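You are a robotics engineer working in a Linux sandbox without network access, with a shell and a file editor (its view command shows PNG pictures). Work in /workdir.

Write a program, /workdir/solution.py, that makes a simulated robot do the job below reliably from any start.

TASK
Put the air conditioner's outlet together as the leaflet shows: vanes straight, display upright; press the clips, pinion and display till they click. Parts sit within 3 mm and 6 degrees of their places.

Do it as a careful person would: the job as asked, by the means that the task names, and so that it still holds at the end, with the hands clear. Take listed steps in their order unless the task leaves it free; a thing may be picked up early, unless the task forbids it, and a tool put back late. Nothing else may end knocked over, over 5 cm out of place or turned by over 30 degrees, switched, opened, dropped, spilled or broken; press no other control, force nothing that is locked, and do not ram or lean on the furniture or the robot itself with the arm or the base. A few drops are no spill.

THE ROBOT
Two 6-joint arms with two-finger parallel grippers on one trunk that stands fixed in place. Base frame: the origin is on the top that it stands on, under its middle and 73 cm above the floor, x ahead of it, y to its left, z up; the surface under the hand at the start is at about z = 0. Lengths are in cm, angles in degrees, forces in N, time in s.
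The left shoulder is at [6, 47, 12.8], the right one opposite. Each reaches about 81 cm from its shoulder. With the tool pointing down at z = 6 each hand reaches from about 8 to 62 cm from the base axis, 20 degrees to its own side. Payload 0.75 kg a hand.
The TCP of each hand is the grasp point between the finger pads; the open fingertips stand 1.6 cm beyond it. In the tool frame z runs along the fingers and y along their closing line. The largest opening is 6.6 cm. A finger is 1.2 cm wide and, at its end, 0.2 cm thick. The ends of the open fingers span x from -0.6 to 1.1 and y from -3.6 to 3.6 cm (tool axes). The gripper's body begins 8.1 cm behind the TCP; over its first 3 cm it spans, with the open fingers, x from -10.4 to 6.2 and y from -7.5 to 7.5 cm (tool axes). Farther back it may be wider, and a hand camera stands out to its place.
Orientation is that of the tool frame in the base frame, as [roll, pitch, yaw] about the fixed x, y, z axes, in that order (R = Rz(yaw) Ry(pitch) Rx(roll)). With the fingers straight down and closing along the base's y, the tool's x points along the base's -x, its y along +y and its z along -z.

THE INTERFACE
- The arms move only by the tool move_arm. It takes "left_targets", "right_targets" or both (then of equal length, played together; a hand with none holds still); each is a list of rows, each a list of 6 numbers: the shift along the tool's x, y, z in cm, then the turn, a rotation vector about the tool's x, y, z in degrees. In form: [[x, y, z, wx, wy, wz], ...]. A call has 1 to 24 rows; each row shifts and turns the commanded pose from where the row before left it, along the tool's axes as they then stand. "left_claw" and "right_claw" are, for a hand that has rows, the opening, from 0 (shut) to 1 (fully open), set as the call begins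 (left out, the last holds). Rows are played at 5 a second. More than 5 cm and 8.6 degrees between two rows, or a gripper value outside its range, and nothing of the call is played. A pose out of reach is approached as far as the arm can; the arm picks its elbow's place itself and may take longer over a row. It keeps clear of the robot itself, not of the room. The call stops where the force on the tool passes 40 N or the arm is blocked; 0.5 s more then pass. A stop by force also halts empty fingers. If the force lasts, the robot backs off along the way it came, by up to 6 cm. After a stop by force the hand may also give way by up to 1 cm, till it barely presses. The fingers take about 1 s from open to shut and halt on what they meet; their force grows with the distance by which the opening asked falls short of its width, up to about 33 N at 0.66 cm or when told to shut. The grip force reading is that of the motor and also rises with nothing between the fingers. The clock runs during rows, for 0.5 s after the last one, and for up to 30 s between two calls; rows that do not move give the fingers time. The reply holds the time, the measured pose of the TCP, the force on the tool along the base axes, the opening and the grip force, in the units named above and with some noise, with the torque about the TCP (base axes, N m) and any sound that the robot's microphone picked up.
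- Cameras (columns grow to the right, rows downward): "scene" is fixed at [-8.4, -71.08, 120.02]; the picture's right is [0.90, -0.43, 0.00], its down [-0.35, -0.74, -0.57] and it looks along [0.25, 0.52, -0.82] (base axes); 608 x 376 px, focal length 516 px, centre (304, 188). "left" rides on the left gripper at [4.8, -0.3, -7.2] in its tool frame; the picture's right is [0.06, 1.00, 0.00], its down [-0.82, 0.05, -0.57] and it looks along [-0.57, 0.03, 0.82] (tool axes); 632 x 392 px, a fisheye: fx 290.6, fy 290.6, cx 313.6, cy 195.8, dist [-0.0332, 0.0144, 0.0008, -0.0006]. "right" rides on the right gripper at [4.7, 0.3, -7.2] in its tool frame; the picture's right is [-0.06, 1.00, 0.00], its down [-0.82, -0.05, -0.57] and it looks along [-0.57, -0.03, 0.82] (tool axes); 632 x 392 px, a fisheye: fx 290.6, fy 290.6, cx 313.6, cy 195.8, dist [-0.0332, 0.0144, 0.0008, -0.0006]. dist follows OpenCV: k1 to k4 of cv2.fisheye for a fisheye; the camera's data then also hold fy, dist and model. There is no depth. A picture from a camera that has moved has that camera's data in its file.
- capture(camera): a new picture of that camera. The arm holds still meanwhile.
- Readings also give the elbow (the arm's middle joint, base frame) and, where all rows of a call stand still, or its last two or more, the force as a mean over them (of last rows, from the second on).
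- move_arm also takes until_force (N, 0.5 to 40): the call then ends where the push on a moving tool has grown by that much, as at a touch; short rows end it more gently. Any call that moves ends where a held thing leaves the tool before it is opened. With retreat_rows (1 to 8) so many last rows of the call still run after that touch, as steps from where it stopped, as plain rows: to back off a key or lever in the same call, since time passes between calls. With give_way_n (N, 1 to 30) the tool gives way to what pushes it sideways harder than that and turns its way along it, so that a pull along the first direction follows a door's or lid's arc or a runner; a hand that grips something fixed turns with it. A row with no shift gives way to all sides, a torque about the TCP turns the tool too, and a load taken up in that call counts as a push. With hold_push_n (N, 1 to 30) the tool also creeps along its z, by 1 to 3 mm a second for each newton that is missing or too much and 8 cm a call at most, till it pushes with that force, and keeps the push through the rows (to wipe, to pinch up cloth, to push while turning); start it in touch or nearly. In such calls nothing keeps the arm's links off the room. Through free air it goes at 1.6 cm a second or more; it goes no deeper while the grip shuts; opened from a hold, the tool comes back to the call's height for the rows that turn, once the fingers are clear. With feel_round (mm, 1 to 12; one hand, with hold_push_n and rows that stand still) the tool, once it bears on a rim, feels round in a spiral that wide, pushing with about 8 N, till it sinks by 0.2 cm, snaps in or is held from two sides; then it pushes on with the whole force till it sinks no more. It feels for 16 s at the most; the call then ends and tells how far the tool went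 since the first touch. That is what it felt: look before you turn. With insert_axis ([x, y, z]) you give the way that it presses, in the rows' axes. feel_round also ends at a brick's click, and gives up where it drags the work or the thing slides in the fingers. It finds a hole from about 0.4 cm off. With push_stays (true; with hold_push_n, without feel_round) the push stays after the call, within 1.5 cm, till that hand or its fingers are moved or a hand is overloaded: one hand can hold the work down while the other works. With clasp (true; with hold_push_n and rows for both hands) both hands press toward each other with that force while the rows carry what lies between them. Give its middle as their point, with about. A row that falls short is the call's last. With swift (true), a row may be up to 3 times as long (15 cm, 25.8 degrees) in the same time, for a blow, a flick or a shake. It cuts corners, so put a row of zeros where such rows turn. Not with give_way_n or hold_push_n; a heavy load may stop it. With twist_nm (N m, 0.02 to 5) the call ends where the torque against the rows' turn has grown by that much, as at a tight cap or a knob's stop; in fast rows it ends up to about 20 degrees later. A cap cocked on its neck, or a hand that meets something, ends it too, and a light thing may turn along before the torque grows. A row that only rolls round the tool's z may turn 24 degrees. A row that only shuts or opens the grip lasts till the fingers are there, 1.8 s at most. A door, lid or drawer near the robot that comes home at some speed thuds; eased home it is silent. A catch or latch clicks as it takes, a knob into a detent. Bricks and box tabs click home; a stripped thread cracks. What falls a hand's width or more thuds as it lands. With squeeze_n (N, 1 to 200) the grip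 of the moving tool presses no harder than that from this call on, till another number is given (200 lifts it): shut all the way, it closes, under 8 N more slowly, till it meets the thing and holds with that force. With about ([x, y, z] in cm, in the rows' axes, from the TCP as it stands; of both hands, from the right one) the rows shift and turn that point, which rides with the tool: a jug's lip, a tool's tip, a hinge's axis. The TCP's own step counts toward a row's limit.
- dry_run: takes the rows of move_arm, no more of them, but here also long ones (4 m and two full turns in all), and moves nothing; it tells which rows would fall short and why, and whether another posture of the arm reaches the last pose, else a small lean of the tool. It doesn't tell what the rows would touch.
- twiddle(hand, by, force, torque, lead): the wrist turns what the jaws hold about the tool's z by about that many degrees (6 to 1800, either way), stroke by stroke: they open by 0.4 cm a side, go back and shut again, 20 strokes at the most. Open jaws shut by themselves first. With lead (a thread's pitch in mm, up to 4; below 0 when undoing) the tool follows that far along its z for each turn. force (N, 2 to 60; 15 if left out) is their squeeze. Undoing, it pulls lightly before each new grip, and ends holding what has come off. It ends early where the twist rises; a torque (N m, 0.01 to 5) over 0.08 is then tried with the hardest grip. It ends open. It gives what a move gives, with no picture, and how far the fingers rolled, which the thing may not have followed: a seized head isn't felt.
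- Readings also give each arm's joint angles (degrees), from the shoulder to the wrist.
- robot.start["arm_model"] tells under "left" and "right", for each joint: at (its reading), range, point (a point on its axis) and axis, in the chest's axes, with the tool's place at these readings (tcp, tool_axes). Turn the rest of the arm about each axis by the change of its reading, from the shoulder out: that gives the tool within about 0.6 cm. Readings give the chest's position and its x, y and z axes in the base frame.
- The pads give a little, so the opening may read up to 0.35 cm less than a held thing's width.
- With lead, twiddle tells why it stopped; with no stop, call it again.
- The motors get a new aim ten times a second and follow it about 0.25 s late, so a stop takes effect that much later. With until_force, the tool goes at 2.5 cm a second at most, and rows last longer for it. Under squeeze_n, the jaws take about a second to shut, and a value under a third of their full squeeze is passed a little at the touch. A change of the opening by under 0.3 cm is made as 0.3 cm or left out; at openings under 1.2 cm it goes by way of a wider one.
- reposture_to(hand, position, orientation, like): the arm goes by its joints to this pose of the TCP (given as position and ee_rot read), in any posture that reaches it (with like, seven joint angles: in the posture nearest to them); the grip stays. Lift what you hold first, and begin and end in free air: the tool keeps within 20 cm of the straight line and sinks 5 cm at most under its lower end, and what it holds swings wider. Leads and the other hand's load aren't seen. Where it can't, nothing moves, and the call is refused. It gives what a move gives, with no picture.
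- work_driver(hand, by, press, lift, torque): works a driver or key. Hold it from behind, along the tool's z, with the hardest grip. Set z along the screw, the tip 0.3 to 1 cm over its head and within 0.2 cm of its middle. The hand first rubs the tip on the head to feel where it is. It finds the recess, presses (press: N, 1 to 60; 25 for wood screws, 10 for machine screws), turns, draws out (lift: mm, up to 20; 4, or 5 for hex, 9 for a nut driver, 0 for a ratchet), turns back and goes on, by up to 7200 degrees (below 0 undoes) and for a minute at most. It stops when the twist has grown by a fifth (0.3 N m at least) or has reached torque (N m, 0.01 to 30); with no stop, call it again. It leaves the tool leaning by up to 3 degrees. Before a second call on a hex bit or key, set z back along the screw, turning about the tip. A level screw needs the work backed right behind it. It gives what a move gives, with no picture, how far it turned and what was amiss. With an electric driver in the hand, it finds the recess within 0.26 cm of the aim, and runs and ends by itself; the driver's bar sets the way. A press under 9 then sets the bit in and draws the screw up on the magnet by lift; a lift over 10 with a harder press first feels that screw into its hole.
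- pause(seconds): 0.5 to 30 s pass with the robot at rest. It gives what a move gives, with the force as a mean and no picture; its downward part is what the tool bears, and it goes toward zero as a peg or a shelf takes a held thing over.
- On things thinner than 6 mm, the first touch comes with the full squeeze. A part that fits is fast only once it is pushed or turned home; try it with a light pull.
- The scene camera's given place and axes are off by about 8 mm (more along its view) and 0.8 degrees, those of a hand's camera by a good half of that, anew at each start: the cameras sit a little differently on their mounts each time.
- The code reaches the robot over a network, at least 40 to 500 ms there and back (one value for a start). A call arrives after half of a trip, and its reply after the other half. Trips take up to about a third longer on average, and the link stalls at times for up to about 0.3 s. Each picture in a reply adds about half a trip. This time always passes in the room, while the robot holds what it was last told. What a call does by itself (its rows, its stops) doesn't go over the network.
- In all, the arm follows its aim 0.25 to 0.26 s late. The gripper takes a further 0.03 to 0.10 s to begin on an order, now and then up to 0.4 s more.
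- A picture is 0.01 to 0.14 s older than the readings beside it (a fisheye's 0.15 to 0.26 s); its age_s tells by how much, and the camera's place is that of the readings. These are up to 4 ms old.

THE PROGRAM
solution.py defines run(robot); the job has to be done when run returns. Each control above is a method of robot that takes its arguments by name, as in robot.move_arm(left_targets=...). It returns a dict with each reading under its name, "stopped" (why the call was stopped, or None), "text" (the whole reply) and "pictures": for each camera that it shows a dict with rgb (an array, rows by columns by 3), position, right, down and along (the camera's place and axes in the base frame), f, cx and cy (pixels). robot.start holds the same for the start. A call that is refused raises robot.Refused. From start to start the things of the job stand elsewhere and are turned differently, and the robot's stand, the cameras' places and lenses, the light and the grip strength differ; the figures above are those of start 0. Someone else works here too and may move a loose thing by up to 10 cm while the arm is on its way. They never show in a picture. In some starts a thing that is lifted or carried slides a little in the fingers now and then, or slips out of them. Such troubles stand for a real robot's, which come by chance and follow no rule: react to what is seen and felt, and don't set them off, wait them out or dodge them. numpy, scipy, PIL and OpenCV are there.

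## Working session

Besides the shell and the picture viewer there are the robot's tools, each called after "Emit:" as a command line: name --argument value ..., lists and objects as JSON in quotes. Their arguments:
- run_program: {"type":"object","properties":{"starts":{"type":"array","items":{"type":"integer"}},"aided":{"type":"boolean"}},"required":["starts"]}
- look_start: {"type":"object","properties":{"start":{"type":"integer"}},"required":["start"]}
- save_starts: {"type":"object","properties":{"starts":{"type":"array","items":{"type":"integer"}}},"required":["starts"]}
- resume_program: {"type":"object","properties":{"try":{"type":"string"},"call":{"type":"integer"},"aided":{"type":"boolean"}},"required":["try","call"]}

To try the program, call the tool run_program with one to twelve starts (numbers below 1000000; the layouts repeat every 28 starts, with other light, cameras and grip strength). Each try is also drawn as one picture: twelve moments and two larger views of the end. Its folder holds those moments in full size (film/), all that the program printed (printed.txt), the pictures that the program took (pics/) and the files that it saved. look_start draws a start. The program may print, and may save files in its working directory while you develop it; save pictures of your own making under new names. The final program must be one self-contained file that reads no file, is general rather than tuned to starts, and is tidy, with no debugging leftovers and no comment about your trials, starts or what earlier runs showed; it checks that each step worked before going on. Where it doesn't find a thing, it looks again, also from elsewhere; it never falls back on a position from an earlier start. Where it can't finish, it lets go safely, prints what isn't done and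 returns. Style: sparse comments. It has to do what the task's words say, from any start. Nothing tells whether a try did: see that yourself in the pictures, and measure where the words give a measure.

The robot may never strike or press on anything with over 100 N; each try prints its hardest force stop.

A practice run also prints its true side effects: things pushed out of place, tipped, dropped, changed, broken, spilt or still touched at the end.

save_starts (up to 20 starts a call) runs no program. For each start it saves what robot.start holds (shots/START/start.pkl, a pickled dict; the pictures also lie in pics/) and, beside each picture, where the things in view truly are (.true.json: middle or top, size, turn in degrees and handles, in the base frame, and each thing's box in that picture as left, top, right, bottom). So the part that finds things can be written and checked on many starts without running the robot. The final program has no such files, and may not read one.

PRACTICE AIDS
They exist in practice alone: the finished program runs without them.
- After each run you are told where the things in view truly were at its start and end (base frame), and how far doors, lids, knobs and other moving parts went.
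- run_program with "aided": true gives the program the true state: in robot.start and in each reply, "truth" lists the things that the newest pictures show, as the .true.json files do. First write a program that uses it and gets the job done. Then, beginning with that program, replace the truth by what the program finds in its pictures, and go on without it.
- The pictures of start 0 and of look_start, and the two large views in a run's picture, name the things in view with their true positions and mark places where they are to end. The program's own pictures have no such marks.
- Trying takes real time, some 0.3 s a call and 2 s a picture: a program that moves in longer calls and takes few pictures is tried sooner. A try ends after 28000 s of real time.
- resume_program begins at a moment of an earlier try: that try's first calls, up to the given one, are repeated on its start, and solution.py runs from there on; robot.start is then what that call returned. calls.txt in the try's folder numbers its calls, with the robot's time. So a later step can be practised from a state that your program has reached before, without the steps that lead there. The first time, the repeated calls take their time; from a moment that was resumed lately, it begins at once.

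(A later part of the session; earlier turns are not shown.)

```bash
cd /workdir && cat src/c_vision.py src/d_find.py
```

```text
# ---------------------------------------------------------------- pictures and edge fitting

class View:
    """A picture with the pose of its camera."""

    def __init__(self, picture, pose=None):
        self.rgb = np.asarray(picture['rgb'])
        self.image = cv2.GaussianBlur(self.rgb.astype(np.float32), (0, 0), .6)
        self.focal = np.array([picture['f'], picture['fy']])
        self.centre = np.array([picture['cx'], picture['cy']])
        self.dist = np.array(picture['dist'])
        self.pose = camera_pose(picture) if pose is None else pose
        self.size = np.array(self.rgb.shape[1::-1])
        self.covers = []
        self._slopes = None

    @property
    def eye(self):
        return self.pose[:3, 3]

    def bend(self, t):
        k, t = self.dist, t * t
        return 1 + t * (k[0] + t * (k[1] + t * (k[2] + t * k[3])))

    def project(self, points):
        back = inv(self.pose)
        x, y, z = back[:3, :3] @ np.reshape(points, (-1, 3)).T + back[:3, 3:]
        r = np.sqrt(x * x + y * y) + 1e-12
        t = np.arctan2(r, z)
        pixels = self.centre[:, None] + self.focal[:, None] * (t * self.bend(t) / r) * (x, y)
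        return pixels.T.reshape(*np.shape(points)[:-1], 2)

    def rays(self, pixels):
        p = (np.asarray(pixels, float) - self.centre) / self.focal
        r = np.hypot(p[..., 0], p[..., 1]) + 1e-12
        t = r
        for _ in range(5):
            t = r / self.bend(t)
        return np.concatenate([p * (np.sin(t) / r)[..., None], np.cos(t)[..., None]], -1) @ self.pose[:3, :3].T

    def on_plane(self, pixels, z=0.0):
        d = self.rays(pixels)
        return self.eye + d * ((z - self.eye[2]) / np.minimum(d[..., 2], -1e-3))[..., None]

    def inside(self, pixels, margin=3):
        ok = ((pixels > margin) & (pixels < self.size - 1 - margin)).all(-1)
        return ok & (norm(pixels - self.centre, axis=-1) < self.size[0] / 2 - 8 - margin)

    def sample(self, pixels, image=None):
        p = pixels.astype(np.float32)
        flat = p.reshape(-1, 2)
        pad = np.zeros((1000 - len(flat) % 1000, 2), np.float32)
        image = self.image if image is None else image
        out = cv2.remap(image, np.vstack([flat, pad]).reshape(-1, 1000, 2), None, cv2.INTER_LINEAR,
                        borderMode=cv2.BORDER_REPLICATE)
        return out.reshape(-1, *image.shape[2:])[:len(flat)].reshape(p.shape[:-1] + image.shape[2:])

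    def slopes(self, pixels):
        """Colour gradients, relative to the brightness round about."""
        if self._slopes is None:
            soft = cv2.GaussianBlur(self.image, (0, 0), 1.0)
            level = cv2.GaussianBlur(self.image.mean(2), (0, 0), 2.0)[..., None] + 25
            self._slopes = [cv2.Sobel(soft, cv2.CV_32F, dx, 1 - dx) / level / 2 for dx in (1, 0)]
        return [self.sample(pixels, s) for s in self._slopes]


def camera_pose(picture):
    T = move(picture['position'])
    T[:3, :3] = Rotation.from_matrix(np.array([picture['right'], picture['down'], picture['along']]).T).as_matrix()
    return T


class Outline:
    """The edges of some bodies that a view should show, with the contrast expected across each."""

    def __init__(self, view, bodies, others=(), limit=2500):
        parts = []
        for k, body in enumerate(bodies):
            s = body.shape
            look = apply(inv(body.pose), view.eye) - s.points
            f1, f2 = (look * s.n1).sum(1) > 0, (look * s.n2).sum(1) > 0
            i = np.flatnonzero(np.where(s.soft, f1 != f2, f1 | f2) & s.outer)
            parts.append((apply(body.pose, s.points[i]), s.tangents[i] @ body.pose[:3, :3].T, np.full(len(i), k), i))
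        points, tangents, owner, index = (np.concatenate(column) for column in zip(*parts))
        pixels = view.project(points)
        along = view.project(points + .01 * tangents) - pixels
        reach = norm(points - view.eye, axis=1)
        keep = np.flatnonzero(view.inside(pixels) & (norm(along, axis=1) * reach > .003 * view.focal[0]))
        keep = keep[::1 + len(keep) // limit]
        points, pixels, reach = points[keep], pixels[keep], reach[keep]
        normals = unit(along[keep])[:, ::-1] * (1, -1)
        scene = [*bodies, *others]
        n = len(keep)
        rays = view.rays(np.vstack([pixels, pixels + 1.2 * normals, pixels - 1.2 * normals]))
        depth, which, colour = cast(view.eye, rays, scene)
        depth, colour = depth.reshape(3, n), colour.reshape(3, n, 3)
        contrast = colour[1] - colour[2]
        step = np.clip(depth[2] - depth[1], -.8, .8)
        plain = norm(contrast, axis=1) < 8
        contrast[plain] = (colour[1] * np.where(abs(step) > .45, .1 * step, 0)[:, None])[plain]
        level = (colour[1] + colour[2]).mean(1) / 2 + 25
        good = (depth[0] > reach - .06) & (norm(contrast, axis=1) > 3) & (depth[1:].min(0) > reach - 1.2)
        covers = [c for c in view.covers if not any(c is b for b in bodies)]
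        if covers:
            wide = view.rays(np.vstack([pixels + 4 * normals, pixels - 4 * normals]))
            far, hit, _ = cast(view.eye, wide, covers)
            good &= ~((hit >= 0) & (far < np.tile(reach, 2) + .3)).reshape(2, n).any(0)
        self.view = view
        self.points, self.normals, self.pixels = points[good], normals[good], pixels[good]
        self.contrast, self.strength = unit(contrast[good]), (norm(contrast, axis=1) / level)[good]
        self.owner, self.index = owner[keep][good], index[keep][good]
        self.weight = np.clip(self.strength / .5, .3, 1)

    def __len__(self):
        return len(self.points)

    def agreement(self, motions, most=200):
        """How well the picture's gradients follow the outline under each of many motions."""
        i = slice(None, None, 1 + len(self) // most)
        moved = self.points[i] @ motions[:, :3, :3].transpose(0, 2, 1) + motions[:, None, :3, 3]
        gx, gy = self.view.slopes(self.view.project(moved))
        gx, gy = dot(gx, self.contrast[i]), dot(gy, self.contrast[i])
        nx, ny = self.normals[i].T
        across = np.maximum(gx * nx + gy * ny - .7 * abs(gx * ny - gy * nx), 0)
        return across / (across + .05 + .3 * np.minimum(self.strength[i], 1)) @ self.weight[i] / self.weight[i].sum()

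    def candidates(self, span):
        """Up to three likely places of each edge along its normal: offsets (px) and qualities."""
        s = np.arange(-span - 1.5, span + 1.51, .5)
        profile = self.view.sample(self.pixels[:, None] + s[:, None] * self.normals[:, None])
        line, light = dot(profile, self.contrast[:, None]), dot(profile, np.ones(3) / 3)
        rise = line[:, 4:] - line[:, :-4]
        level = (light[:, 4:] + light[:, :-4]) / 2 + 25
        a, b, c = rise[:, :-2], rise[:, 1:-1], rise[:, 2:]
        relative = np.maximum(b - 2.5, 0) / level[:, 1:-1]
        quality = relative / (relative + .03 + .2 * np.minimum(self.strength, 1)[:, None]) * ((b >= a) & (b > c))
        offset = s[3:-3] + np.clip(.25 * (a - c) / np.minimum(a - 2 * b + c, -1e-6), -.25, .25)
        best = np.argsort(-quality, axis=1)[:, :3]
        return np.take_along_axis(offset, best, 1), np.take_along_axis(quality, best, 1)

    def match(self, found, shift, sigma):
        """Residuals to the most likely candidates, and their weights."""
        offset, quality = found
        miss = offset - shift[:, None]
        likely = quality / (1 + (miss / sigma) ** 2) ** 2
        rows, best = np.arange(len(miss)), likely.argmax(1)
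        return miss[rows, best], likely[rows, best] * self.weight

    def sensitivity(self, about):
        """Pixels along each normal per cm and per degree of a motion round `about`."""
        g = np.stack([((self.view.project(self.points + .001 * e) - self.pixels) * self.normals).sum(1) / .001
                      for e in (X, Y, Z)], 1)
        return np.hstack([g, np.radians(np.cross(self.points - about, g))])

    def support(self):
        """The share of the outline that the picture bears out."""
        if len(self) < 8:
            return 0.0
        offset, quality = self.candidates(2)
        return float((np.minimum(quality / .55, 1) * (abs(offset) < 1.2)).max(1) @ self.weight / self.weight.sum())


def spread(pose, shift, tilt):
    """Covariance of a motion, from deviations (cm, degrees) along the axes of `pose`."""
    A = np.zeros((6, 6))
    A[:3, :3] = pose[:3, :3] * shift
    A[3:, 3:] = pose[:3, :3] * tilt
    return A @ A.T


def fit(view, bodies, about, cov, others=(), tries=0, spans=(7, 4, 2.5)):
    """The common motion of `bodies`, round `about` with prior `cov`, that lays their edges on the picture's.

    Returns the motion, the share of the outline borne out, and the covariance that is left.
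    """
    def outline(v):
        D = nudge(v, about)
        return Outline(view, [Body(b.shape, D @ b.pose) for b in bodies], others)

    def refine(v):
        info = prior
        for span in spans:
            lines = outline(v)
            if len(lines) < 12:
                return 0.0, v, prior
            found, J, step = lines.candidates(span), lines.sensitivity(about + v[:3]), np.zeros(6)
            trust = min(.5, 150 / len(lines))
            for sigma in np.linspace(span * .6, span * .3, 4):
                miss, w = lines.match(found, J @ step, sigma)
                info = (J.T * w * trust) @ J + prior
                step += np.linalg.solve(info, J.T @ (w * trust * miss) - prior @ (v + step))
            v = gap(np.eye(4), nudge(step, about + v[:3]) @ nudge(v, about), about)
        return outline(v).support(), v, info

    prior = np.linalg.inv(cov)
    starts = [np.zeros(6)]
    lines = outline(starts[0]) if tries else ()
    if len(lines) >= 12:
        rng = np.random.default_rng(len(lines))
        root, pool = np.linalg.cholesky(cov), np.zeros((1, 6))
        for scale in (1.0, .35, .15):
            pool = np.vstack([pool, np.repeat(pool, 480 // len(pool), 0) + scale * rng.normal(size=(480, 6)) @ root.T])
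            score = lines.agreement(nudges(pool, about)) - .002 * ((pool @ prior) * pool).sum(1)
            pool = pool[np.argsort(-score)[:12]]
        starts += list(pool[:3 * tries:3])
    support, v, info = max(map(refine, starts), key=lambda r: r[0] - .002 * r[1] @ prior @ r[1])
    return nudge(v, about), support, np.linalg.inv(info)


# ---------------------------------------------------------------- finding things by colour

def tones(rgb):
    """Redness, blueness and brightness, on a log scale."""
    c = np.log(np.asarray(rgb, np.float32) + 6)
    return np.stack([c[..., 0] - c[..., 1], c[..., 2] - c[..., 1], c[..., 1]], -1)


def likeness(seen, expected):
    hue = np.sqrt(dot(expected[..., :2], expected))
    off = seen - expected
    along = dot(off[..., :2], expected) / (hue + .05)
    loose = .055 + .08 * hue + .1 * np.clip(4 - expected[..., 2], 0, 1)
    d = (off[..., 0] ** 2 + off[..., 1] ** 2 - .75 * along ** 2) / loose ** 2 + (off[..., 2] / .3) ** 2
    return 1 / (1 + (d / 6) ** 2)


GRID = np.stack(np.meshgrid(np.arange(-6, 66, .5), np.arange(-57, 54, .5), [0]), -1)[:, :, 0]


def rectangle(field, half, yaws):
    """The pose of the rectangle that best covers the positive part of a field over the table."""
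    n = int(norm(half) + 4)
    spots = np.stack(np.meshgrid(*[np.arange(-n, n + .1, .5)] * 2, [0]), -1)[:, :, 0]
    best = []
    for yaw in yaws:
        outside = (abs(spots @ turn(Z, yaw)[:3, :2]) - half).max(-1)
        kernel = np.where(outside < 0, 1, -1.0 * (outside < 2.5))
        score = cv2.filter2D(field.astype(np.float32), -1, kernel, borderType=cv2.BORDER_CONSTANT)
        best.append((score.max(), move(GRID.reshape(-1, 3)[score.argmax()]) @ turn(Z, yaw)))
    return max(best, key=lambda b: b[0])[1]


def overhead(finders, colour, height):
    """Over the table: 1 where the pictures show this colour, -1 where they show bare table."""
    total, count = 0, .01
    for finder in finders:
        pixels = finder.view.project(GRID + height * Z)
        seen = finder.view.sample(pixels, finder.maps)
        weight = finder.view.sample(pixels, finder.weight) * finder.view.inside(pixels)
        total = total + weight * (likeness(seen[..., :3], tones(colour)) * (1 - seen[..., 3]) - seen[..., 3])
        count = count + weight
    return total / count


class Finder:
    """Looks in one view for things that stand out from the table and the housing."""

    def __init__(self, view, tint, housing, known):
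        self.view, self.known, self.rng = view, [housing, *known], np.random.default_rng(0)
        self.pixels = np.stack(np.meshgrid(*[np.arange(0., n, 2) for n in view.size]), -1)
        rays = view.rays(self.pixels.reshape(-1, 2))
        depth, which, colour = cast(view.eye, rays, self.known + view.covers)
        spot = (view.eye + rays * depth[:, None]).reshape(*self.pixels.shape[:2], 3)
        which, shade = which.reshape(spot.shape[:2]), tones(colour)[:, 2].reshape(spot.shape[:2])
        seen = tones(view.image) - tint
        coarse = seen[::2, ::2]
        near = view.inside(self.pixels, 4) & (norm(spot - view.eye, axis=-1) < 55) & \
            (spot[..., :2] > GRID[0, 0, :2] - 2).all(-1) & (spot[..., :2] < GRID[-1, -1, :2] + 2).all(-1)
        table = near & (which < 0) & (coarse[..., 0] - coarse[..., 1] > .2)
        floor = near & (which == 0) & (abs(shade - tones(FLOOR)[2]) < .001)
        levels = np.r_[coarse[table, 2] - tones(TABLE)[2], coarse[floor, 2] - tones(FLOOR)[2], 0]
        seen[..., 2] -= np.median(levels)

        def full(mask):
            return cv2.resize(mask.astype(np.float32), tuple(view.size), interpolation=cv2.INTER_NEAREST)

        def shrunk(mask, n):
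            return cv2.erode(mask.astype(np.uint8), np.ones((n, n), np.uint8)) > 0

        red, blue, bright = np.moveaxis(seen - (0, 0, tones(TABLE)[2]), -1, 0)
        d = (np.minimum(red - blue - .3 + .25 * np.clip(bright, 0, .5), 0) / .06) ** 2 + (np.minimum(red + blue + .03, 0) / .04) ** 2 \
            + (np.maximum(bright - .35, 0) / .15) ** 2 + (np.minimum(bright + .6, 0) / .2) ** 2
        usual = 1 / (1 + (d / 4) ** 2)
        if floor.sum() > 50:
            level = np.where(floor, coarse[..., 2], np.median(coarse[floor, 2]))
            level = full(cv2.medianBlur(np.clip(level * 40, 0, 255).astype(np.uint8), 25)) / 40
            d = ((seen[..., 2] - level) / .1) ** 2 + (norm(seen[..., :2] - tones(FLOOR)[:2], axis=-1) / .08) ** 2
            usual = np.where(full(floor) > 0, 1 / (1 + (d / 4) ** 2), usual)
        self.open = shrunk(near & (which < 0), 3) | shrunk(floor, 3)
        self.ground = np.where(floor, spot[..., 2], 0)
        self.maps = np.dstack([seen, usual]).astype(np.float32)
        self.weight = full(self.open)

    def score(self, shape, poses, most=120):
        """For each pose, the share of the shape's outline that is filled with its colours, less that which is not."""
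        points, normals, colours, areas = (a[:most] for a in shape.skin)
        turns = poses[:, :3, :3].transpose(0, 2, 1)
        points, normals = points @ turns + poses[:, None, :3, 3], normals @ turns
        look = self.view.eye - points
        shown = np.maximum(dot(look, normals), 0) * areas / dot(look, look) ** 1.5
        pixels = self.view.project(points)
        seen = self.view.sample(pixels, self.maps)
        like = likeness(seen[..., :3], tones(shaded(colours, normals[..., 2])))
        gain = ((like * (2 - seen[..., 3]) - 1) * shown * self.view.sample(pixels, self.weight)).sum(1)
        return gain / shown.sum(1) ** .5 / shown.sum(1).mean() ** .5

    def patches(self, shape, around, reach):
        """Groups of pixels that have the shape's colours and are unlike their surroundings."""
        coarse = self.maps[::2, ::2]
        _, _, colours, areas = shape.skin
        kinds = [c for c in np.unique(colours, axis=0) if areas[(colours == c).all(1)].sum() > .1 * areas.sum()]
        like = np.max([likeness(coarse[..., :3], tones(shaded(c, np.array(up)))) for c in kinds for up in (0, 1)], 0)
        mask = (like * (1 - coarse[..., 3]) > .5) & self.open
        if around is not None:
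            mask &= norm(self.view.on_plane(self.pixels, around[2]) - around, axis=-1) < reach
        count, labels = cv2.connectedComponents(cv2.dilate(mask.astype(np.uint8), np.ones((2, 2), np.uint8)))
        sizes = np.bincount(labels[mask], minlength=count)
        return [np.argwhere(mask & (labels == k)) for k in np.argsort(-sizes)[:10] if sizes[k] >= 6]

    def guesses(self, shape, stances, patch, n, prop):
        rng, (poses, odds) = self.rng, stances
        v = np.c_[np.zeros((n, 5)), rng.uniform(-180, 180, n)]
        poses = nudges(v, 0 * X) @ poses[rng.choice(len(poses), n, p=odds)]
        if prop:
            lean = np.c_[np.zeros((n, 3)), rng.normal(0, prop, (n, 2)), np.zeros(n)] * (rng.random((n, 1)) < .5)
            poses = nudges(lean, 0 * X) @ poses
        row, column = patch[rng.integers(len(patch), size=n)].T
        poses[:, 2, 3] = self.ground[row, column] - (poses[:, 2, :3] @ shape.corners.T).min(1)
        points = (poses[:, :3, :3] @ shape.skin[0][rng.integers(len(shape.skin[0]), size=n), :, None])[..., 0]
        poses[:, :2, 3] = (self.view.on_plane(self.pixels[row, column], points[:, 2] + poses[:, 2, 3]) - points)[:, :2]
        return poses

    def climb(self, shape, poses, prop):
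        size = np.array([.3, .3, .03 * prop, .3 * prop, .3 * prop, 25 / (1 + shape.radius)]) * (1 + shape.radius / 8)
        for scale in (1.5, 1, .7, .45, .3):
            poses = np.repeat(poses, 100 // len(poses), 0)
            v = self.rng.normal(size=(len(poses), 6)) * size * scale
            v[::10] = 0
            poses = nudges(v, poses[:, :3, :3] @ shape.centre + poses[:, :3, 3]) @ poses
            poses[:, 2, 3] -= np.minimum((poses[:, 2, :3] @ shape.corners.T).min(1) + poses[:, 2, 3], 0)
            scores = self.score(shape, poses)
            poses = poses[np.argsort(-scores)[:5]]
        return poses[0]

    def tally(self, body):
        """How well a body's colours match the picture's, and how much of it is in sight."""
        corners = self.view.project(apply(body.pose, body.shape.corners))
        (u0, v0), (u1, v1) = corners.min(0), corners.max(0)
        pixels = np.stack(np.meshgrid(np.linspace(u0, u1, 45), np.linspace(v0, v1, 45)), -1).reshape(-1, 2)
        rays = self.view.rays(pixels)
        _, which, colour = cast(self.view.eye, rays, [body])
        pixels, rays, colour = pixels[which == 0], rays[which == 0], colour[which == 0]
        shown = self.view.inside(pixels) & (cast(self.view.eye, rays, [body, *self.known, *self.view.covers])[1] == 0)
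        if shown.sum() < 10:
            return 0.0, 0.0
        return likeness(self.view.sample(pixels[shown], self.maps)[:, :3], tones(colour[shown])).mean(), shown.mean()

    def search(self, shape, stances, prop=0, around=None, reach=0, most=3):
        """Sightings of a shape, the best first."""
        starts = []
        for patch in self.patches(shape, around, reach):
            poses = self.guesses(shape, stances, patch, int(np.clip(4 * len(patch), 150, 800) * (1 + bool(prop))), prop)
            scores = self.score(shape, poses, 70)
            starts.append((scores.max(), poses[np.argsort(-scores)[:10]]))
        found = []
        for _, poses in sorted(starts, key=lambda s: -s[0])[:most]:
            pose = self.climb(shape, poses, prop)
            if self.score(shape, pose[None], 400)[0] > .03:
                found.append(self.check(shape, pose, prop))
                if found[-1].merit > .25:
                    found[-1] = max(found[-1], self.check(shape, turn(Z, 180, found[-1].middle) @ found[-1].pose, prop))
        return sorted(found, reverse=True)

    def check(self, shape, pose, prop=0, shift=.25):
        """Fits a shape near a pose, and says how well the picture bears it out."""
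        cov = spread(np.eye(4), [shift, shift, .1 + .05 * prop], [1 + .2 * prop, 1 + .2 * prop, 2 + 15 / shape.radius])
        D, support, _ = fit(self.view, [Body(shape, pose)], apply(pose, shape.centre), cov, self.known, tries=1, spans=(4, 2.5))
        body = Body(shape, D @ pose)
        match, shown = self.tally(body)
        sunk = min(lowest([body]), clearance([body], self.known[:1]))
        return Sighting(body, support * match * min(1, shown / .6) * np.clip(1.6 + 2 * sunk, .5, 1), shown)


class Sighting:
    def __init__(self, body, merit, shown):
        self.pose, self.middle, self.merit, self.shown = body.pose, body.middle, merit, shown

    def __lt__(self, other):
        return self.merit < other.merit
```

```bash
cd /workdir && cat src/e_arm.py src/h_hands.py
```

```text
# ---------------------------------------------------------------- one arm

STILL = [0.0] * 6


class Trouble(Exception):
    pass


class Arm:
    """An arm with soft joints. `pose` is where the tool truly is, as far as the pictures have told."""

    OPEN = 6.6

    def __init__(self, robot, side):
        self.robot, self.side = robot, side
        model = robot.start['arm_model'][side]
        points = np.array(model['point'])
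        self.sign = np.sign(model['axis'][0][2])
        self.shoulder = points[1] + robot.start['chest position']
        self.upper, self.fore = norm(points[3] - points[1]), norm(points[5] - points[3])
        self.hand = norm(model['tcp'] - points[5])
        self.crook = angle(points[3] - points[1], Z) * np.sign(
            np.cross(Z, points[3] - points[1]) @ model['axis'][1]) - model['at'][1]
        self.limits = np.delete(np.array(model['range'], float), 2, 0)
        self.fixes, self.offsets, self.learnt = [], np.zeros(6), None
        self.held, self.grip, self.tints = None, None, []
        self.read(robot.start)
        self.aim = self.q + self.slack(self.q).mean(0)
        self.mount = self.told_mount = inv(self.chain(self.q)[0]) @ camera_pose(robot.start['pictures'][side])

    # kinematics

    def chain(self, q):
        """The tool's pose for joint angles q, and a point and an axis for each joint."""
        s, c = self.sign, np.radians(self.crook)
        links = [(Z * s, (0, 0, 0)), (Y, (self.upper * np.sin(c), 0, self.upper * np.cos(c))), (Y, (0, 0, 0)),
                 (Z * s, (0, 0, self.fore)), (Y, (0, 0, 0)), (Z * s, (0, 0, self.hand))]
        turns = Rotation.from_rotvec([axis * a for (axis, _), a in zip(links, q)], degrees=True).as_matrix()
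        R, p, joints = np.eye(3), self.shoulder, []
        for (axis, link), step in zip(links, turns):
            joints.append((p, R @ axis))
            R = R @ step
            p = p + R @ link
        T = move(p)
        T[:3, :3] = R
        return T, np.array(joints)

    def solve(self, T):
        d = T[:3, 3] - self.hand * T[:3, 2] - self.shoulder
        r, far = np.hypot(*d[:2]), min(norm(d), self.upper + self.fore - .01)
        lean = np.arctan2(r, d[2]) - np.arccos((self.upper ** 2 + far ** 2 - self.fore ** 2) / (2 * self.upper * far))
        fore = np.degrees(np.arctan2(r - self.upper * np.sin(lean), d[2] - self.upper * np.cos(lean)))
        M = Rotation.from_euler('ZY', [heading(d), fore], degrees=True).as_matrix().T @ T[:3, :3]
        lift = np.degrees(lean) - self.crook
        return np.array([self.sign * heading(d), lift, fore - lift, self.sign * heading(M[:2, 2]),
                         np.degrees(np.arccos(np.clip(M[2, 2], -1, 1))), self.sign * heading((-M[2, 0], M[2, 1]))])

    def jacobian(self, q, about):
        joints = self.chain(q)[1]
        return np.vstack([np.radians(np.cross(joints[:, 1], about - joints[:, 0])).T, joints[:, 1].T])

    # what the readings miss: joint offsets, sag, a base offset and a smooth remainder

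    DEVIATION = np.array([2, 1.2, 1.2, 2.5, 2, 2.5] + [.6] * 4 + [1.2, 1.2, .1] + [.05] * 3 + [.3] * 3)
    REMAINDER = np.diag([.08] * 3 + [.2] * 3) ** 2

    def features(self, q):
        T, joints = self.chain(q + self.offsets)
        J = self.jacobian(q + self.offsets, T[:3, 3])
        lever = np.cross(T[:3, 3] - 11 * T[:3, 2] - joints[1:5, 0], -Z)
        sag = (lever * joints[1:5, 1]).sum(1) / (50, 30, 9, 9)
        return T, np.hstack([J, J[:, 1:5] * sag, np.eye(6)[:, :3], np.kron(np.eye(2), T[:3, :3])]) * self.DEVIATION

    def likeness(self, q):
        return np.exp(-((np.array([fix[0] for fix in self.fixes]) - q) ** 2).sum(1) / (2 * 25 ** 2))

    def learn(self, pose, cov):
        """Takes in that the tool is now at `pose`."""
        noise = cov + np.diag([.012] * 3 + [.04] * 3) ** 2
        apart = [fix for fix in self.fixes if abs(fix[0] - self.q).max() > 2.5]
        self.fixes = apart[:6] + apart[6:][-34:] + [(self.q, pose, noise)]
        self.digest()

    def digest(self):
        for _ in range(2 if len(self.fixes) < 8 else 1):
            if self.learnt:
                self.offsets = self.learnt[3][:6]
            poses, A = zip(*(self.features(fix[0]) for fix in self.fixes))
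            A = np.vstack(A)
            y = np.concatenate([gap(T, fix[1]) for T, fix in zip(poses, self.fixes)])
            y += A[:, :6] @ (self.offsets / self.DEVIATION[:6])
            K = A @ A.T + np.kron([self.likeness(fix[0]) for fix in self.fixes], self.REMAINDER)
            K = np.linalg.inv(K + block_diag(*[fix[2] for fix in self.fixes]))
            self.learnt = A, K, K @ y, A.T @ K @ y * self.DEVIATION
        self.pose = self.predict(self.q)

    def predict(self, q, doubt=False):
        T, a = self.features(q)
        cov = a @ a.T + self.REMAINDER
        if self.learnt:
            A, K, weights, _ = self.learnt
            k = a @ A.T + np.kron(self.likeness(q), self.REMAINDER)
            T = nudge(k @ weights - a[:, :6] @ (self.offsets / self.DEVIATION[:6]), T[:3, 3]) @ T
            cov = cov - k @ K @ k.T
        return cov if doubt else T

    def joints_for(self, T):
        q = self.solve(T) - self.offsets
        for _ in range(2):
            q = self.solve(T @ inv(self.predict(q)) @ self.chain(q)[0])
        return q

    def in_range(self, q):
        return bool((q > self.limits[:, 0] + 5).all() and (q < self.limits[:, 1] - 5).all()
                    and 30 < q[2] < 165 and q[4] > 18 and abs(q[3]) < 110)

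    def bearing(self, point):
        return heading(point[:2] - self.shoulder[:2])

    # moving

    def read(self, reply):
        self.reply = reply
        T = move(reply[self.side + '_position'])
        T[:3, :3] = Rotation.from_euler('xyz', reply[self.side + '_ee_rot'], degrees=True).as_matrix()
        q = np.delete(np.array(reply[self.side + '_joint angles'], float), 2)
        F = self.chain(q)[0]
        scale = np.repeat([.01, .06], 3)
        J = self.jacobian(q, F[:3, 3]) / scale[:, None]
        self.q = q + np.linalg.solve(J.T @ J + np.eye(6) / .06 ** 2, J.T @ (gap(F, T) / scale))
        self.pose = self.predict(self.q)
        self.width = reply[self.side + '_gripper_width']
        self.force = np.array(reply.get(self.side + '_mean force', reply[self.side + '_ft_force']), float)

    def slack(self, q):
        """How far each joint's aim lies from it while its angle shrinks, and while it grows."""
        reach = self.upper * np.sin(np.radians(q[1] + self.crook)) + self.fore * np.sin(np.radians(q[1] + q[2]))
        return np.array([[-.08, -.038 * reach, -.66, -.08, -.1, -.05], [.08, -.007 * reach, 0, .08, .1, .05]])

    def rows(self, poses, pace=1.0):
        rows = []
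        for A, B in zip(poses, poses[1:]):
            D = inv(A) @ B
            n = int(max(norm(D[:3, 3]) / 4.9, norm(rotvec(D)) / 8.5) / pace) + 1
            for i in range(n):
                shift = turn(rotvec(D), -i / n)[:3, :3] @ D[:3, 3] / n
                rows.append([float(v) for v in (*shift, *rotvec(D) / n)])
        return rows

    def send(self, rows, aim, free=True, **options):
        """Plays rows that end at the joint aims `aim`. Returns why they stopped, if they did."""
        for i in range(0, len(rows), 24):
            self.read(self.robot.move_arm(**{self.side + '_targets': rows[i:i + 24]}, **options))
            if self.reply['stopped']:
                self.aim = self.q
                return self.reply['stopped']
        self.aim = self.q + np.clip(aim - self.q, *self.slack(self.q) + [[-.3], [.3]]) if free else aim

    def play(self, path, pace=1.0, **options):
        """Follows a list of joint angles, taking up each joint's slack."""
        aims, last = [self.aim], self.q
        lag = np.clip(self.aim - self.q, *self.slack(self.q))
        for q in path:
            lag = np.clip(lag + 8 * (q - last), *self.slack(q))
            aims.append(q + lag)
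            last = q
        return self.send(self.rows([self.chain(q)[0] for q in aims], pace) + [STILL], aims[-1], **options)

    def line(self, T, step=1.0, start=None):
        """Joint angles along the straight way to T."""
        start = self.pose if start is None else start
        v = gap(start, T)
        n = int(max(norm(v[:3]) / step, norm(v[3:]) / (3 * step))) + 1
        return [self.joints_for(nudge(v * (i + 1) / n, start[:3, 3]) @ start) for i in range(n)]

    def slide(self, shifts, still=1, free=False, **options):
        """Shifts the aim by these vectors and leaves its orientation alone."""
        here = self.chain(self.joints_for(self.pose))[0]
        M = np.array([(inv(here) @ self.chain(self.joints_for(move(e / 2) @ self.pose))[0])[:3, 3] * 2 for e in (X, Y, Z)])
        steps = np.array(shifts, float) @ M
        rows = [[float(v) for v in (*step, 0, 0, 0)] for step in steps] + [STILL] * still
        return self.send(rows, self.solve(self.chain(self.aim)[0] @ move(steps.sum(0))), free, **options)

    def align(self, T, point=PAD, within=.04, turned=.6, tries=5):
        """Brings the tool's `point` over its place at T. The same way down each time makes the slack repeat."""
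        side = .2 * apply(turn(Z, self.bearing(T[:3, 3])), Y)
        for i in range(tries + 1):
            miss = gap(self.pose, T, apply(self.pose, point))
            straight = abs(miss[5]) < turned * (1 + i / 4) and norm(miss[3:5]) < 1 + i / 4
            if straight and norm(miss[:2]) < within * (1 + i / 4) and abs(miss[2]) < .2:
                return True
            if i == tries:
                return False
            if straight and norm(miss[:3]) < 1:
                self.slide([2.2 * Z + miss[:3] + side, 0 * Z, -.8 * Z - side, -.6 * Z, -.4 * Z, -.25 * Z, -.15 * Z], free=True)
            else:
                above = move(.9 * Z + side) @ T
                self.play(self.line(above, 1.5) + self.line(T, .25, above))

    def sink(self, height, step=.3):
        """Goes straight down till the tool is at this height. Returns by how much it fell short."""
        for _ in range(2):
            way = self.pose[2, 3] - height
            if way > .06 and self.slide([-way / (1 + way // step) * Z] * int(1 + way // step)):
                break
            if self.pose[2, 3] - height > .3:
                break
        return self.pose[2, 3] - height

    def set_fingers(self, opening, squeeze=200):
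        rows = [STILL] * int(3 + abs(opening - self.width) / 1.2)
        claw = float(np.clip(opening / self.OPEN, 0, 1))
        self.send(rows, self.aim, False, squeeze_n=squeeze, **{self.side + '_claw': claw})

    def capture(self):
        picture = self.robot.capture(camera=self.side)['pictures'][self.side]
        self.q = self.solve(camera_pose(picture) @ inv(self.told_mount))
        self.pose = self.predict(self.q)
        return View(picture, self.pose @ self.mount)


# ---------------------------------------------------------------- picking up and putting down

LEANS = (-36, 48)


def lean_of(T):
    """How far the tool leans about its closing axis (camera side down: positive), and how far that axis is off level."""
    return np.degrees(np.arctan2(-T[2, 0], -T[2, 2])), np.degrees(np.arcsin(np.clip(abs(T[2, 1]), 0, 1)))


class Handler(Scout):
    def strain(self, arm, T, width, part, spare):
        """How awkward it is for the hand to come down to T with `spare` more opening; None if it can't."""
        q = arm.joints_for(T)
        if not (self.reaches(arm, T) and self.reaches(arm, move(4 * Z) @ T)):
            return None
        things, least = self.things(part), 1.0
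        for rise in (0, 1.2, 3):
            fingers, palm = hand(move(rise * Z) @ T, round(min(width + spare, arm.OPEN), 1))
            least = min(least, lowest([fingers]) + .05, clearance([fingers], things, 1.0),
                        lowest([palm]) - .6, clearance([palm], things) - .8)
            if least < .12:
                return None
        return (abs(q[5]) / 110) ** 2 + (abs(q[3]) / 60) ** 2 + max(55 - q[2], 0) / 12 + max(.5 - least, 0) * 5

    def direct(self, part, target, arms):
        """The best way to take a part from where it lies straight to `target`: an arm, a grasp and the pose it ends in."""
        options = []
        for grasp, twin, arm in product(part.kind.grasps, part.kind.twins, arms):
            if grasp.fitting:
                (a, askew), (b, _) = lean_of(part.pose @ grasp.pose), lean_of(target @ twin @ grasp.pose)
                if LEANS[0] < a < LEANS[1] and askew < 25:
                    cost = grasp.cost + abs(a) / 30 + abs(b) / 6 + self.mishaps[arm, id(grasp)]
                    options.append((cost, arm, grasp, target @ twin))
        best, taking = (np.inf, None), {}
        for cost, arm, grasp, end in sorted(options, key=lambda o: o[0]):
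            if cost < best[0] and norm(end[:2, 3] - arm.shoulder[:2]) < 72:
                if (arm, id(grasp)) not in taking:
                    taking[arm, id(grasp)] = self.strain(arm, part.pose @ grasp.pose, grasp.width, part, 1.0)
                first = taking[arm, id(grasp)]
                second = None if first is None else self.strain(arm, end @ grasp.pose, grasp.width, part, .5)
                if second is not None and cost + first / 2 + second < best[0]:
                    best = cost + first / 2 + second, (arm, grasp, end)
        return best[1]

    def hover(self, arm, T, part):
        """The pose over T from which the open fingers clear everything."""
        for rise in np.arange(2, 9, .5):
            above = move(rise * Z) @ T
            if self.room(arm, above, arm.OPEN) > .9 and lowest(hand(above, arm.OPEN)) > part.middle[2] + 1.5:
                break
        return above

    def pick(self, arm, part, grasp):
        """Takes hold of a part and lifts it. Returns False if it turned out to lie otherwise than was thought."""
        for _ in range(3):
            before = part.pose
            self.travel(arm, self.hover(arm, part.pose @ grasp.pose, part))
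            if arm.width < arm.OPEN - .3:
                arm.set_fingers(arm.OPEN)
            if not self.track(arm, self.look(arm), part):
                if not self.inspect(part, 40):
                    self.seek(part, part.middle)
                return False
            part.pose = min((part.pose @ twin for twin in part.kind.twins), key=lambda T: norm(gap(before, T)[3:]))
            moved = gap(before, part.pose, apply(before, part.shape.centre))
            if norm(moved[:3]) > 2.5 or norm(moved[3:]) > 15:
                return False
            if norm(moved[:3]) < .7:
                break
        goal = part.pose @ grasp.pose
        spare = next((s for s in (1.8, 1.3, 1.0, .7) if self.strain(arm, goal, grasp.width, part, s) is not None), .7)
        arm.set_fingers(grasp.width + spare)
        clear = move((apply(part.pose, part.shape.corners)[:, 2].max() + .4 - lowest(hand(goal, arm.width)[:1])) * Z) @ goal
        arm.align(clear, within=.09, turned=1.5, tries=2)
        if arm.sink(goal[2, 3]) > .25:
            arm.slide([Z] * 3, free=True)
            raise Trouble('the fingers could not get round the ' + part.kind.name)
        arm.set_fingers(0)
        arm.held, arm.grip, part.seat = part, inv(arm.pose) @ part.pose, None
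        arm.grip = move(-apply(arm.grip @ grasp.pose, PAD)[1] * Y) @ arm.grip
        arm.slide([.15 * Z, .25 * Z, .4 * Z, .6 * Z, .8 * Z, .8 * Z], free=True)
        return True

    def feel_grip(self, arm, view, loose=1.0):
        """Finds how the part sits in the fingers."""
        view.covers = hand(arm.pose, arm.width)[:1]
        cov = spread(arm.pose, np.multiply([.15, .05, .15], loose), np.multiply([1.5, 3, 1.5], loose))
        D, support, _ = fit(view, self.load(arm), apply(arm.pose, PAD), cov, self.things(), tries=2, spans=(6, 4, 2.5))
        if support > .5:
            arm.grip = inv(arm.pose) @ D @ arm.pose @ arm.grip
        return support

    def let_go(self, arm, spare=.7):
        part = arm.held
        part.pose, arm.held = arm.pose @ arm.grip, None
        arm.set_fingers(min(arm.width + spare + .3, arm.OPEN))
        rise = apply(part.pose, part.shape.corners)[:, 2].max() + 1.5 - lowest(hand(arm.pose, arm.width)[:1])
        arm.slide([.2 * Z, .3 * Z] + [rise / 4 * Z] * 4, free=True)
```

```bash
cd /workdir && cat src/f_bench.py
```

```text
# ---------------------------------------------------------------- the bench: moving about and looking

def facing(yaw, lean=0.0):
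    """Fingers down, then tipped by `lean` toward the heading `yaw`; the camera rides on the near side."""
    return turn(Z, yaw) @ turn(Y, 180 - lean)


def hand(pose, opening):
    return [Body(fingers_shape(round(opening, 2)), pose), Body(PALM, pose)]


class Bench:
    def __init__(self, robot):
        self.robot = robot
        self.left, self.right = self.arms = Arm(robot, 'left'), Arm(robot, 'right')
        self.housing = None
        self.fixtures = [Body(POLE, np.eye(4))] + [Body(ARM_BASE, move(*arm.shoulder[:2], 0)) for arm in self.arms]
        self.leaflet = Body(LEAFLET, move(42, 0, 0))
        self.parts = [Part(kind) for kind in [VANES] * 8 + [BARS, BARS, FLAPS, CLIPS, CLIPS, MOTORS, PINIONS, DISPLAYS]]
        self.tray, self.mishaps = None, Counter()

    def things(self, but=None):
        held = [arm.held for arm in self.arms]
        parts = [p for p in self.parts if p.pose is not None and p is not but and p not in held]
        return [*filter(None, [self.housing]), *parts, *self.fixtures, self.leaflet]

    def load(self, arm, pose=None):
        pose = arm.pose if pose is None else pose
        return [Body(arm.held.shape, pose @ arm.grip)] if arm.held else []

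    def room(self, arm, pose, opening=None):
        """How far the hand at `pose`, and what it holds, stay from everything else."""
        ours = hand(pose, round(arm.width if opening is None else opening)) + self.load(arm, pose)
        return min(lowest(ours), clearance(ours, self.things(), 3.0))

    def reaches(self, arm, pose):
        q = arm.joints_for(pose)
        return arm.in_range(q) and norm(arm.predict(q)[:3, 3] - pose[:3, 3]) < .2

    def swing(self, arm, A, B):
        """Joint angles for a way round the arm's own base, from pose A to pose B."""
        def polar(T):
            q = arm.joints_for(T)
            wrist = arm.chain(q)[1][4, 0] - arm.shoulder
            return np.r_[q[0], norm(wrist[:2]), wrist[2], q[3:]], q

        (a, qa), (b, qb) = polar(A), polar(B)
        n = int(max(abs(qa - qb).max() / 7, norm(A[:3, 3] - B[:3, 3]) / 3)) + 2
        path = []
        for t in (1 - np.cos(np.linspace(0, np.pi, n + 1)[1:])) / 4 + np.linspace(0, .5, n + 1)[1:]:
            p = a + t * (b - a)
            q = arm.solve(move(arm.shoulder + (p[1], 0, p[2] - arm.hand)) @ facing(0))
            path.append(np.r_[p[0], q[1:3], p[3:]])
        return path

    def routes(self, arm, goal):
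        def raised(T, height):
            low = lowest(hand(T, round(arm.width)) + self.load(arm, T))
            return move(0, 0, max(height - low, 0)) @ T

        def drawn_in(T, reach):
            out = (T[:3, 3] - arm.shoulder) * (1, 1, 0)
            return move(unit(out) * min(reach - norm(out), 0)) @ T

        yield self.swing(arm, arm.pose, goal)
        for reach in (99, 42, 30):
            for height in (5.5, 9.5, 13):
                A, B = raised(arm.pose, height), raised(goal, height)
                stops = [A, drawn_in(A, reach), drawn_in(B, reach), B]
                legs = [self.swing(arm, a, b) for a, b in zip(stops, stops[1:]) if norm(a - b) > .01]
                yield arm.line(A, 2) + sum(legs, []) + arm.line(goal, 1.5, B)

    def route(self, arm, goal):
        """The first way to `goal` that keeps clear of things and of the robot."""
        ends = [(T[:3, 3], self.room(arm, T)) for T in (arm.pose, goal)]

        def clear(q):
            T = arm.predict(q)
            wanted = min([2.5] + [room - .15 + .4 * norm(T[:2, 3] - p[:2]) for p, room in ends])
            return q[4] > 8 and self.room(arm, T) >= wanted

        return next((path for path in self.routes(arm, goal) if all(map(clear, path)) and self.allowed(arm, path)), None)

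    def follow(self, arm, path):
        if path is None:
            raise Trouble('the %s arm has no free way' % arm.side)
        if arm.play(path):
            raise Trouble('the %s arm was stopped on its way' % arm.side)

    def travel(self, arm, goal):
        self.park(self.arms[arm is self.left])
        self.follow(arm, self.route(arm, goal))

    def allowed(self, arm, path):
        poses = [arm.chain(q)[0] for q in [arm.q, *path[:-1][::-(1 + len(path) // 20)][::-1], path[-1]]]
        rows = [[float(v) for v in (*D[:3, 3], *rotvec(D))] for D in (inv(A) @ B for A, B in zip(poses, poses[1:]))]
        return "robot's body" not in self.robot.dry_run(**{arm.side + '_targets': rows})['text']

    def rest(self, arm):
        return move(arm.shoulder + (24, 0, 5)) @ facing(0)

    def park(self, arm):
        if norm(arm.pose[:3, 3] - self.rest(arm)[:3, 3]) > 6:
            self.follow(arm, self.route(arm, self.rest(arm)))

    def overlook(self, arm, point, distance, yaw=None, lean=0):
        """Brings the hand to where its camera has `point` in plain view."""
        self.park(self.arms[arm is self.left])
        radial, attempts = arm.bearing(point), 0
        yaw = radial if yaw is None else yaw
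        for extra, swerve in product((0, 10, 20, 30, 40), (0, 30, -30, 60, -60, 90, -90)):
            T = turn(apply(turn(Z, radial), Y), -extra) @ facing(yaw + swerve, lean)
            T = move(point - apply(T, arm.mount[:3, 3] + distance * unit((-.25, 0, 1)))) @ T
            if attempts < 8 and self.reaches(arm, T) and self.room(arm, T) > 1.5:
                attempts += 1
                path = self.route(arm, T)
                if path:
                    return self.follow(arm, path)
        raise Trouble('the %s camera cannot be brought over (%.0f, %.0f)' % (arm.side, *point[:2]))

    def look(self, arm):
        """A picture from the hand. Where the housing shows in it, the arm learns where it truly is."""
        view = arm.capture()
        view.covers = hand(arm.pose, arm.width)[:1] + self.load(arm)
        view.anchored = False
        if self.housing is None:
            return view
        others = [b for b in self.things() if b is not self.housing]
        if len(Outline(view, [self.housing], others)) > 150:
            cov = arm.predict(arm.q, doubt=True) + np.diag([.06] * 3 + [.2] * 3) ** 2
            unsure = np.trace(cov[:3, :3]) > .25 ** 2
            D, support, left = fit(view, [self.housing], arm.pose[:3, 3], cov, others, tries=4 * unsure)
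            if support > .62:
                arm.learn(inv(D) @ arm.pose, left)
                view.pose, view.anchored = arm.pose @ arm.mount, True
                view.covers = hand(arm.pose, arm.width)[:1] + self.load(arm)
                if len(arm.tints) < 6:
                    arm.tints.append(self.tint(view))
        return view

    def tint(self, view):
        """The camera's colour cast, from how it shows the housing."""
        points = apply(self.housing.pose, HOUSING.skin[0][HOUSING.skin[1][:, 2] > .9])
        pixels = view.project(points)
        _, which, colour = cast(view.eye, unit(points - view.eye), self.things() + view.covers)
        shown = view.inside(pixels) & (which == 0)
        return np.median(tones(view.sample(pixels[shown])) - tones(colour[shown]), 0) * (1, 1, 0)

    # calibration

    def fit_mount(self, arm):
        """Finds the camera's true place on the hand from the outline of the fingers."""
        cov = spread(np.eye(4), .35, .3)
        for opening in (6.6, 4, 2, .6, 6.6):
            arm.set_fingers(opening)
            view = arm.capture()
            D, support, left = fit(view, hand(arm.pose, arm.width)[:1], view.eye, cov, tries=3)
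            if support > .7:
                arm.mount, cov = inv(arm.pose) @ inv(D) @ view.pose, left + spread(np.eye(4), .01, .02)

    def spot_housing(self, view):
        """The likeliest pose of the housing: the patch of its size that is least like the table."""
        points = GRID + Z
        pixels = view.project(points)
        colour = view.sample(pixels)
        hidden = cast(view.eye, unit(points.reshape(-1, 3) - view.eye), view.covers)[1].reshape(GRID.shape[:2]) >= 0
        warmth = (colour[..., 0] - colour[..., 2]) / (colour[..., 0] + colour[..., 2] + 10)
        seen = view.inside(pixels) & ~hidden & (colour.mean(-1) > 45) & (abs(GRID - (25, 0, 0)) < (25, 40, 1)).all(-1)
        cold, warm = np.percentile(warmth[seen], (8, 70))
        return rectangle(np.clip((cold + warm - 2 * warmth) / (warm - cold), -1, 1) * seen, (6.42, 20.2), range(-20, 21, 2))

    def find_housing(self, arm):
        for y, yaw, distance in ((0, 20, 32), (6, 35, 30), (-3, 5, 34), (3, 50, 28)):
            self.overlook(arm, np.array([24, -arm.sign * y, 0]), distance, arm.sign * yaw)
            view = arm.capture()
            view.covers = hand(arm.pose, arm.width)[:1]
            guess = self.spot_housing(view)
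            D, support, left = fit(view, [Body(HOUSING, guess)], guess[:3, 3], spread(np.eye(4), [.8, .8, 1.2], [3, 3, 2]), tries=6)
            if support > .65:
                seen = D @ guess
                if self.housing is None:
                    self.housing = Body(HOUSING, move(*seen[:2, 3], 0) @ turn(Z, heading(seen[:3, 0])))
                arm.learn(self.housing.pose @ inv(seen) @ arm.pose, spread(np.eye(4), .15, .3))
                return
        raise Trouble('the housing was not found')

    def calibrate(self, arm):
        self.fit_mount(arm)
        self.find_housing(arm)
        stations = [(8, 26, 20, 0), (16, 22, 70, 0), (16, 20, -20, 0), (12, 24, 40, 30), (5, 18, 110, 0), (0, 18, 60, 25),
                    (18, 18, 20, -20), (10, 17, 0, 0)]
        for y, distance, yaw, lean in stations:
            with suppress(Trouble):
                self.overlook(arm, apply(self.housing.pose, (0, -arm.sign * y, 0)), distance, arm.sign * yaw, lean)
                self.look(arm)
        if len(arm.fixes) < 4:
            raise Trouble('the %s arm could not be calibrated' % arm.side)

    def settle_frame(self):
        """Shifts all that is known so that the arms' bases stand where the robot says they do."""
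        a, b = (arm.shoulder + arm.learnt[3][10:13] for arm in self.arms)
        told = (self.left.shoulder + self.right.shoulder) / 2
        W = move(*told[:2], 0) @ turn(Z, 90 - heading(a - b)) @ move(*-(a + b)[:2] / 2, 0)
        self.housing.pose = W @ self.housing.pose
        for arm in self.arms:
            arm.fixes = [(q, W @ pose, noise) for q, pose, noise in arm.fixes]
            arm.digest()
```

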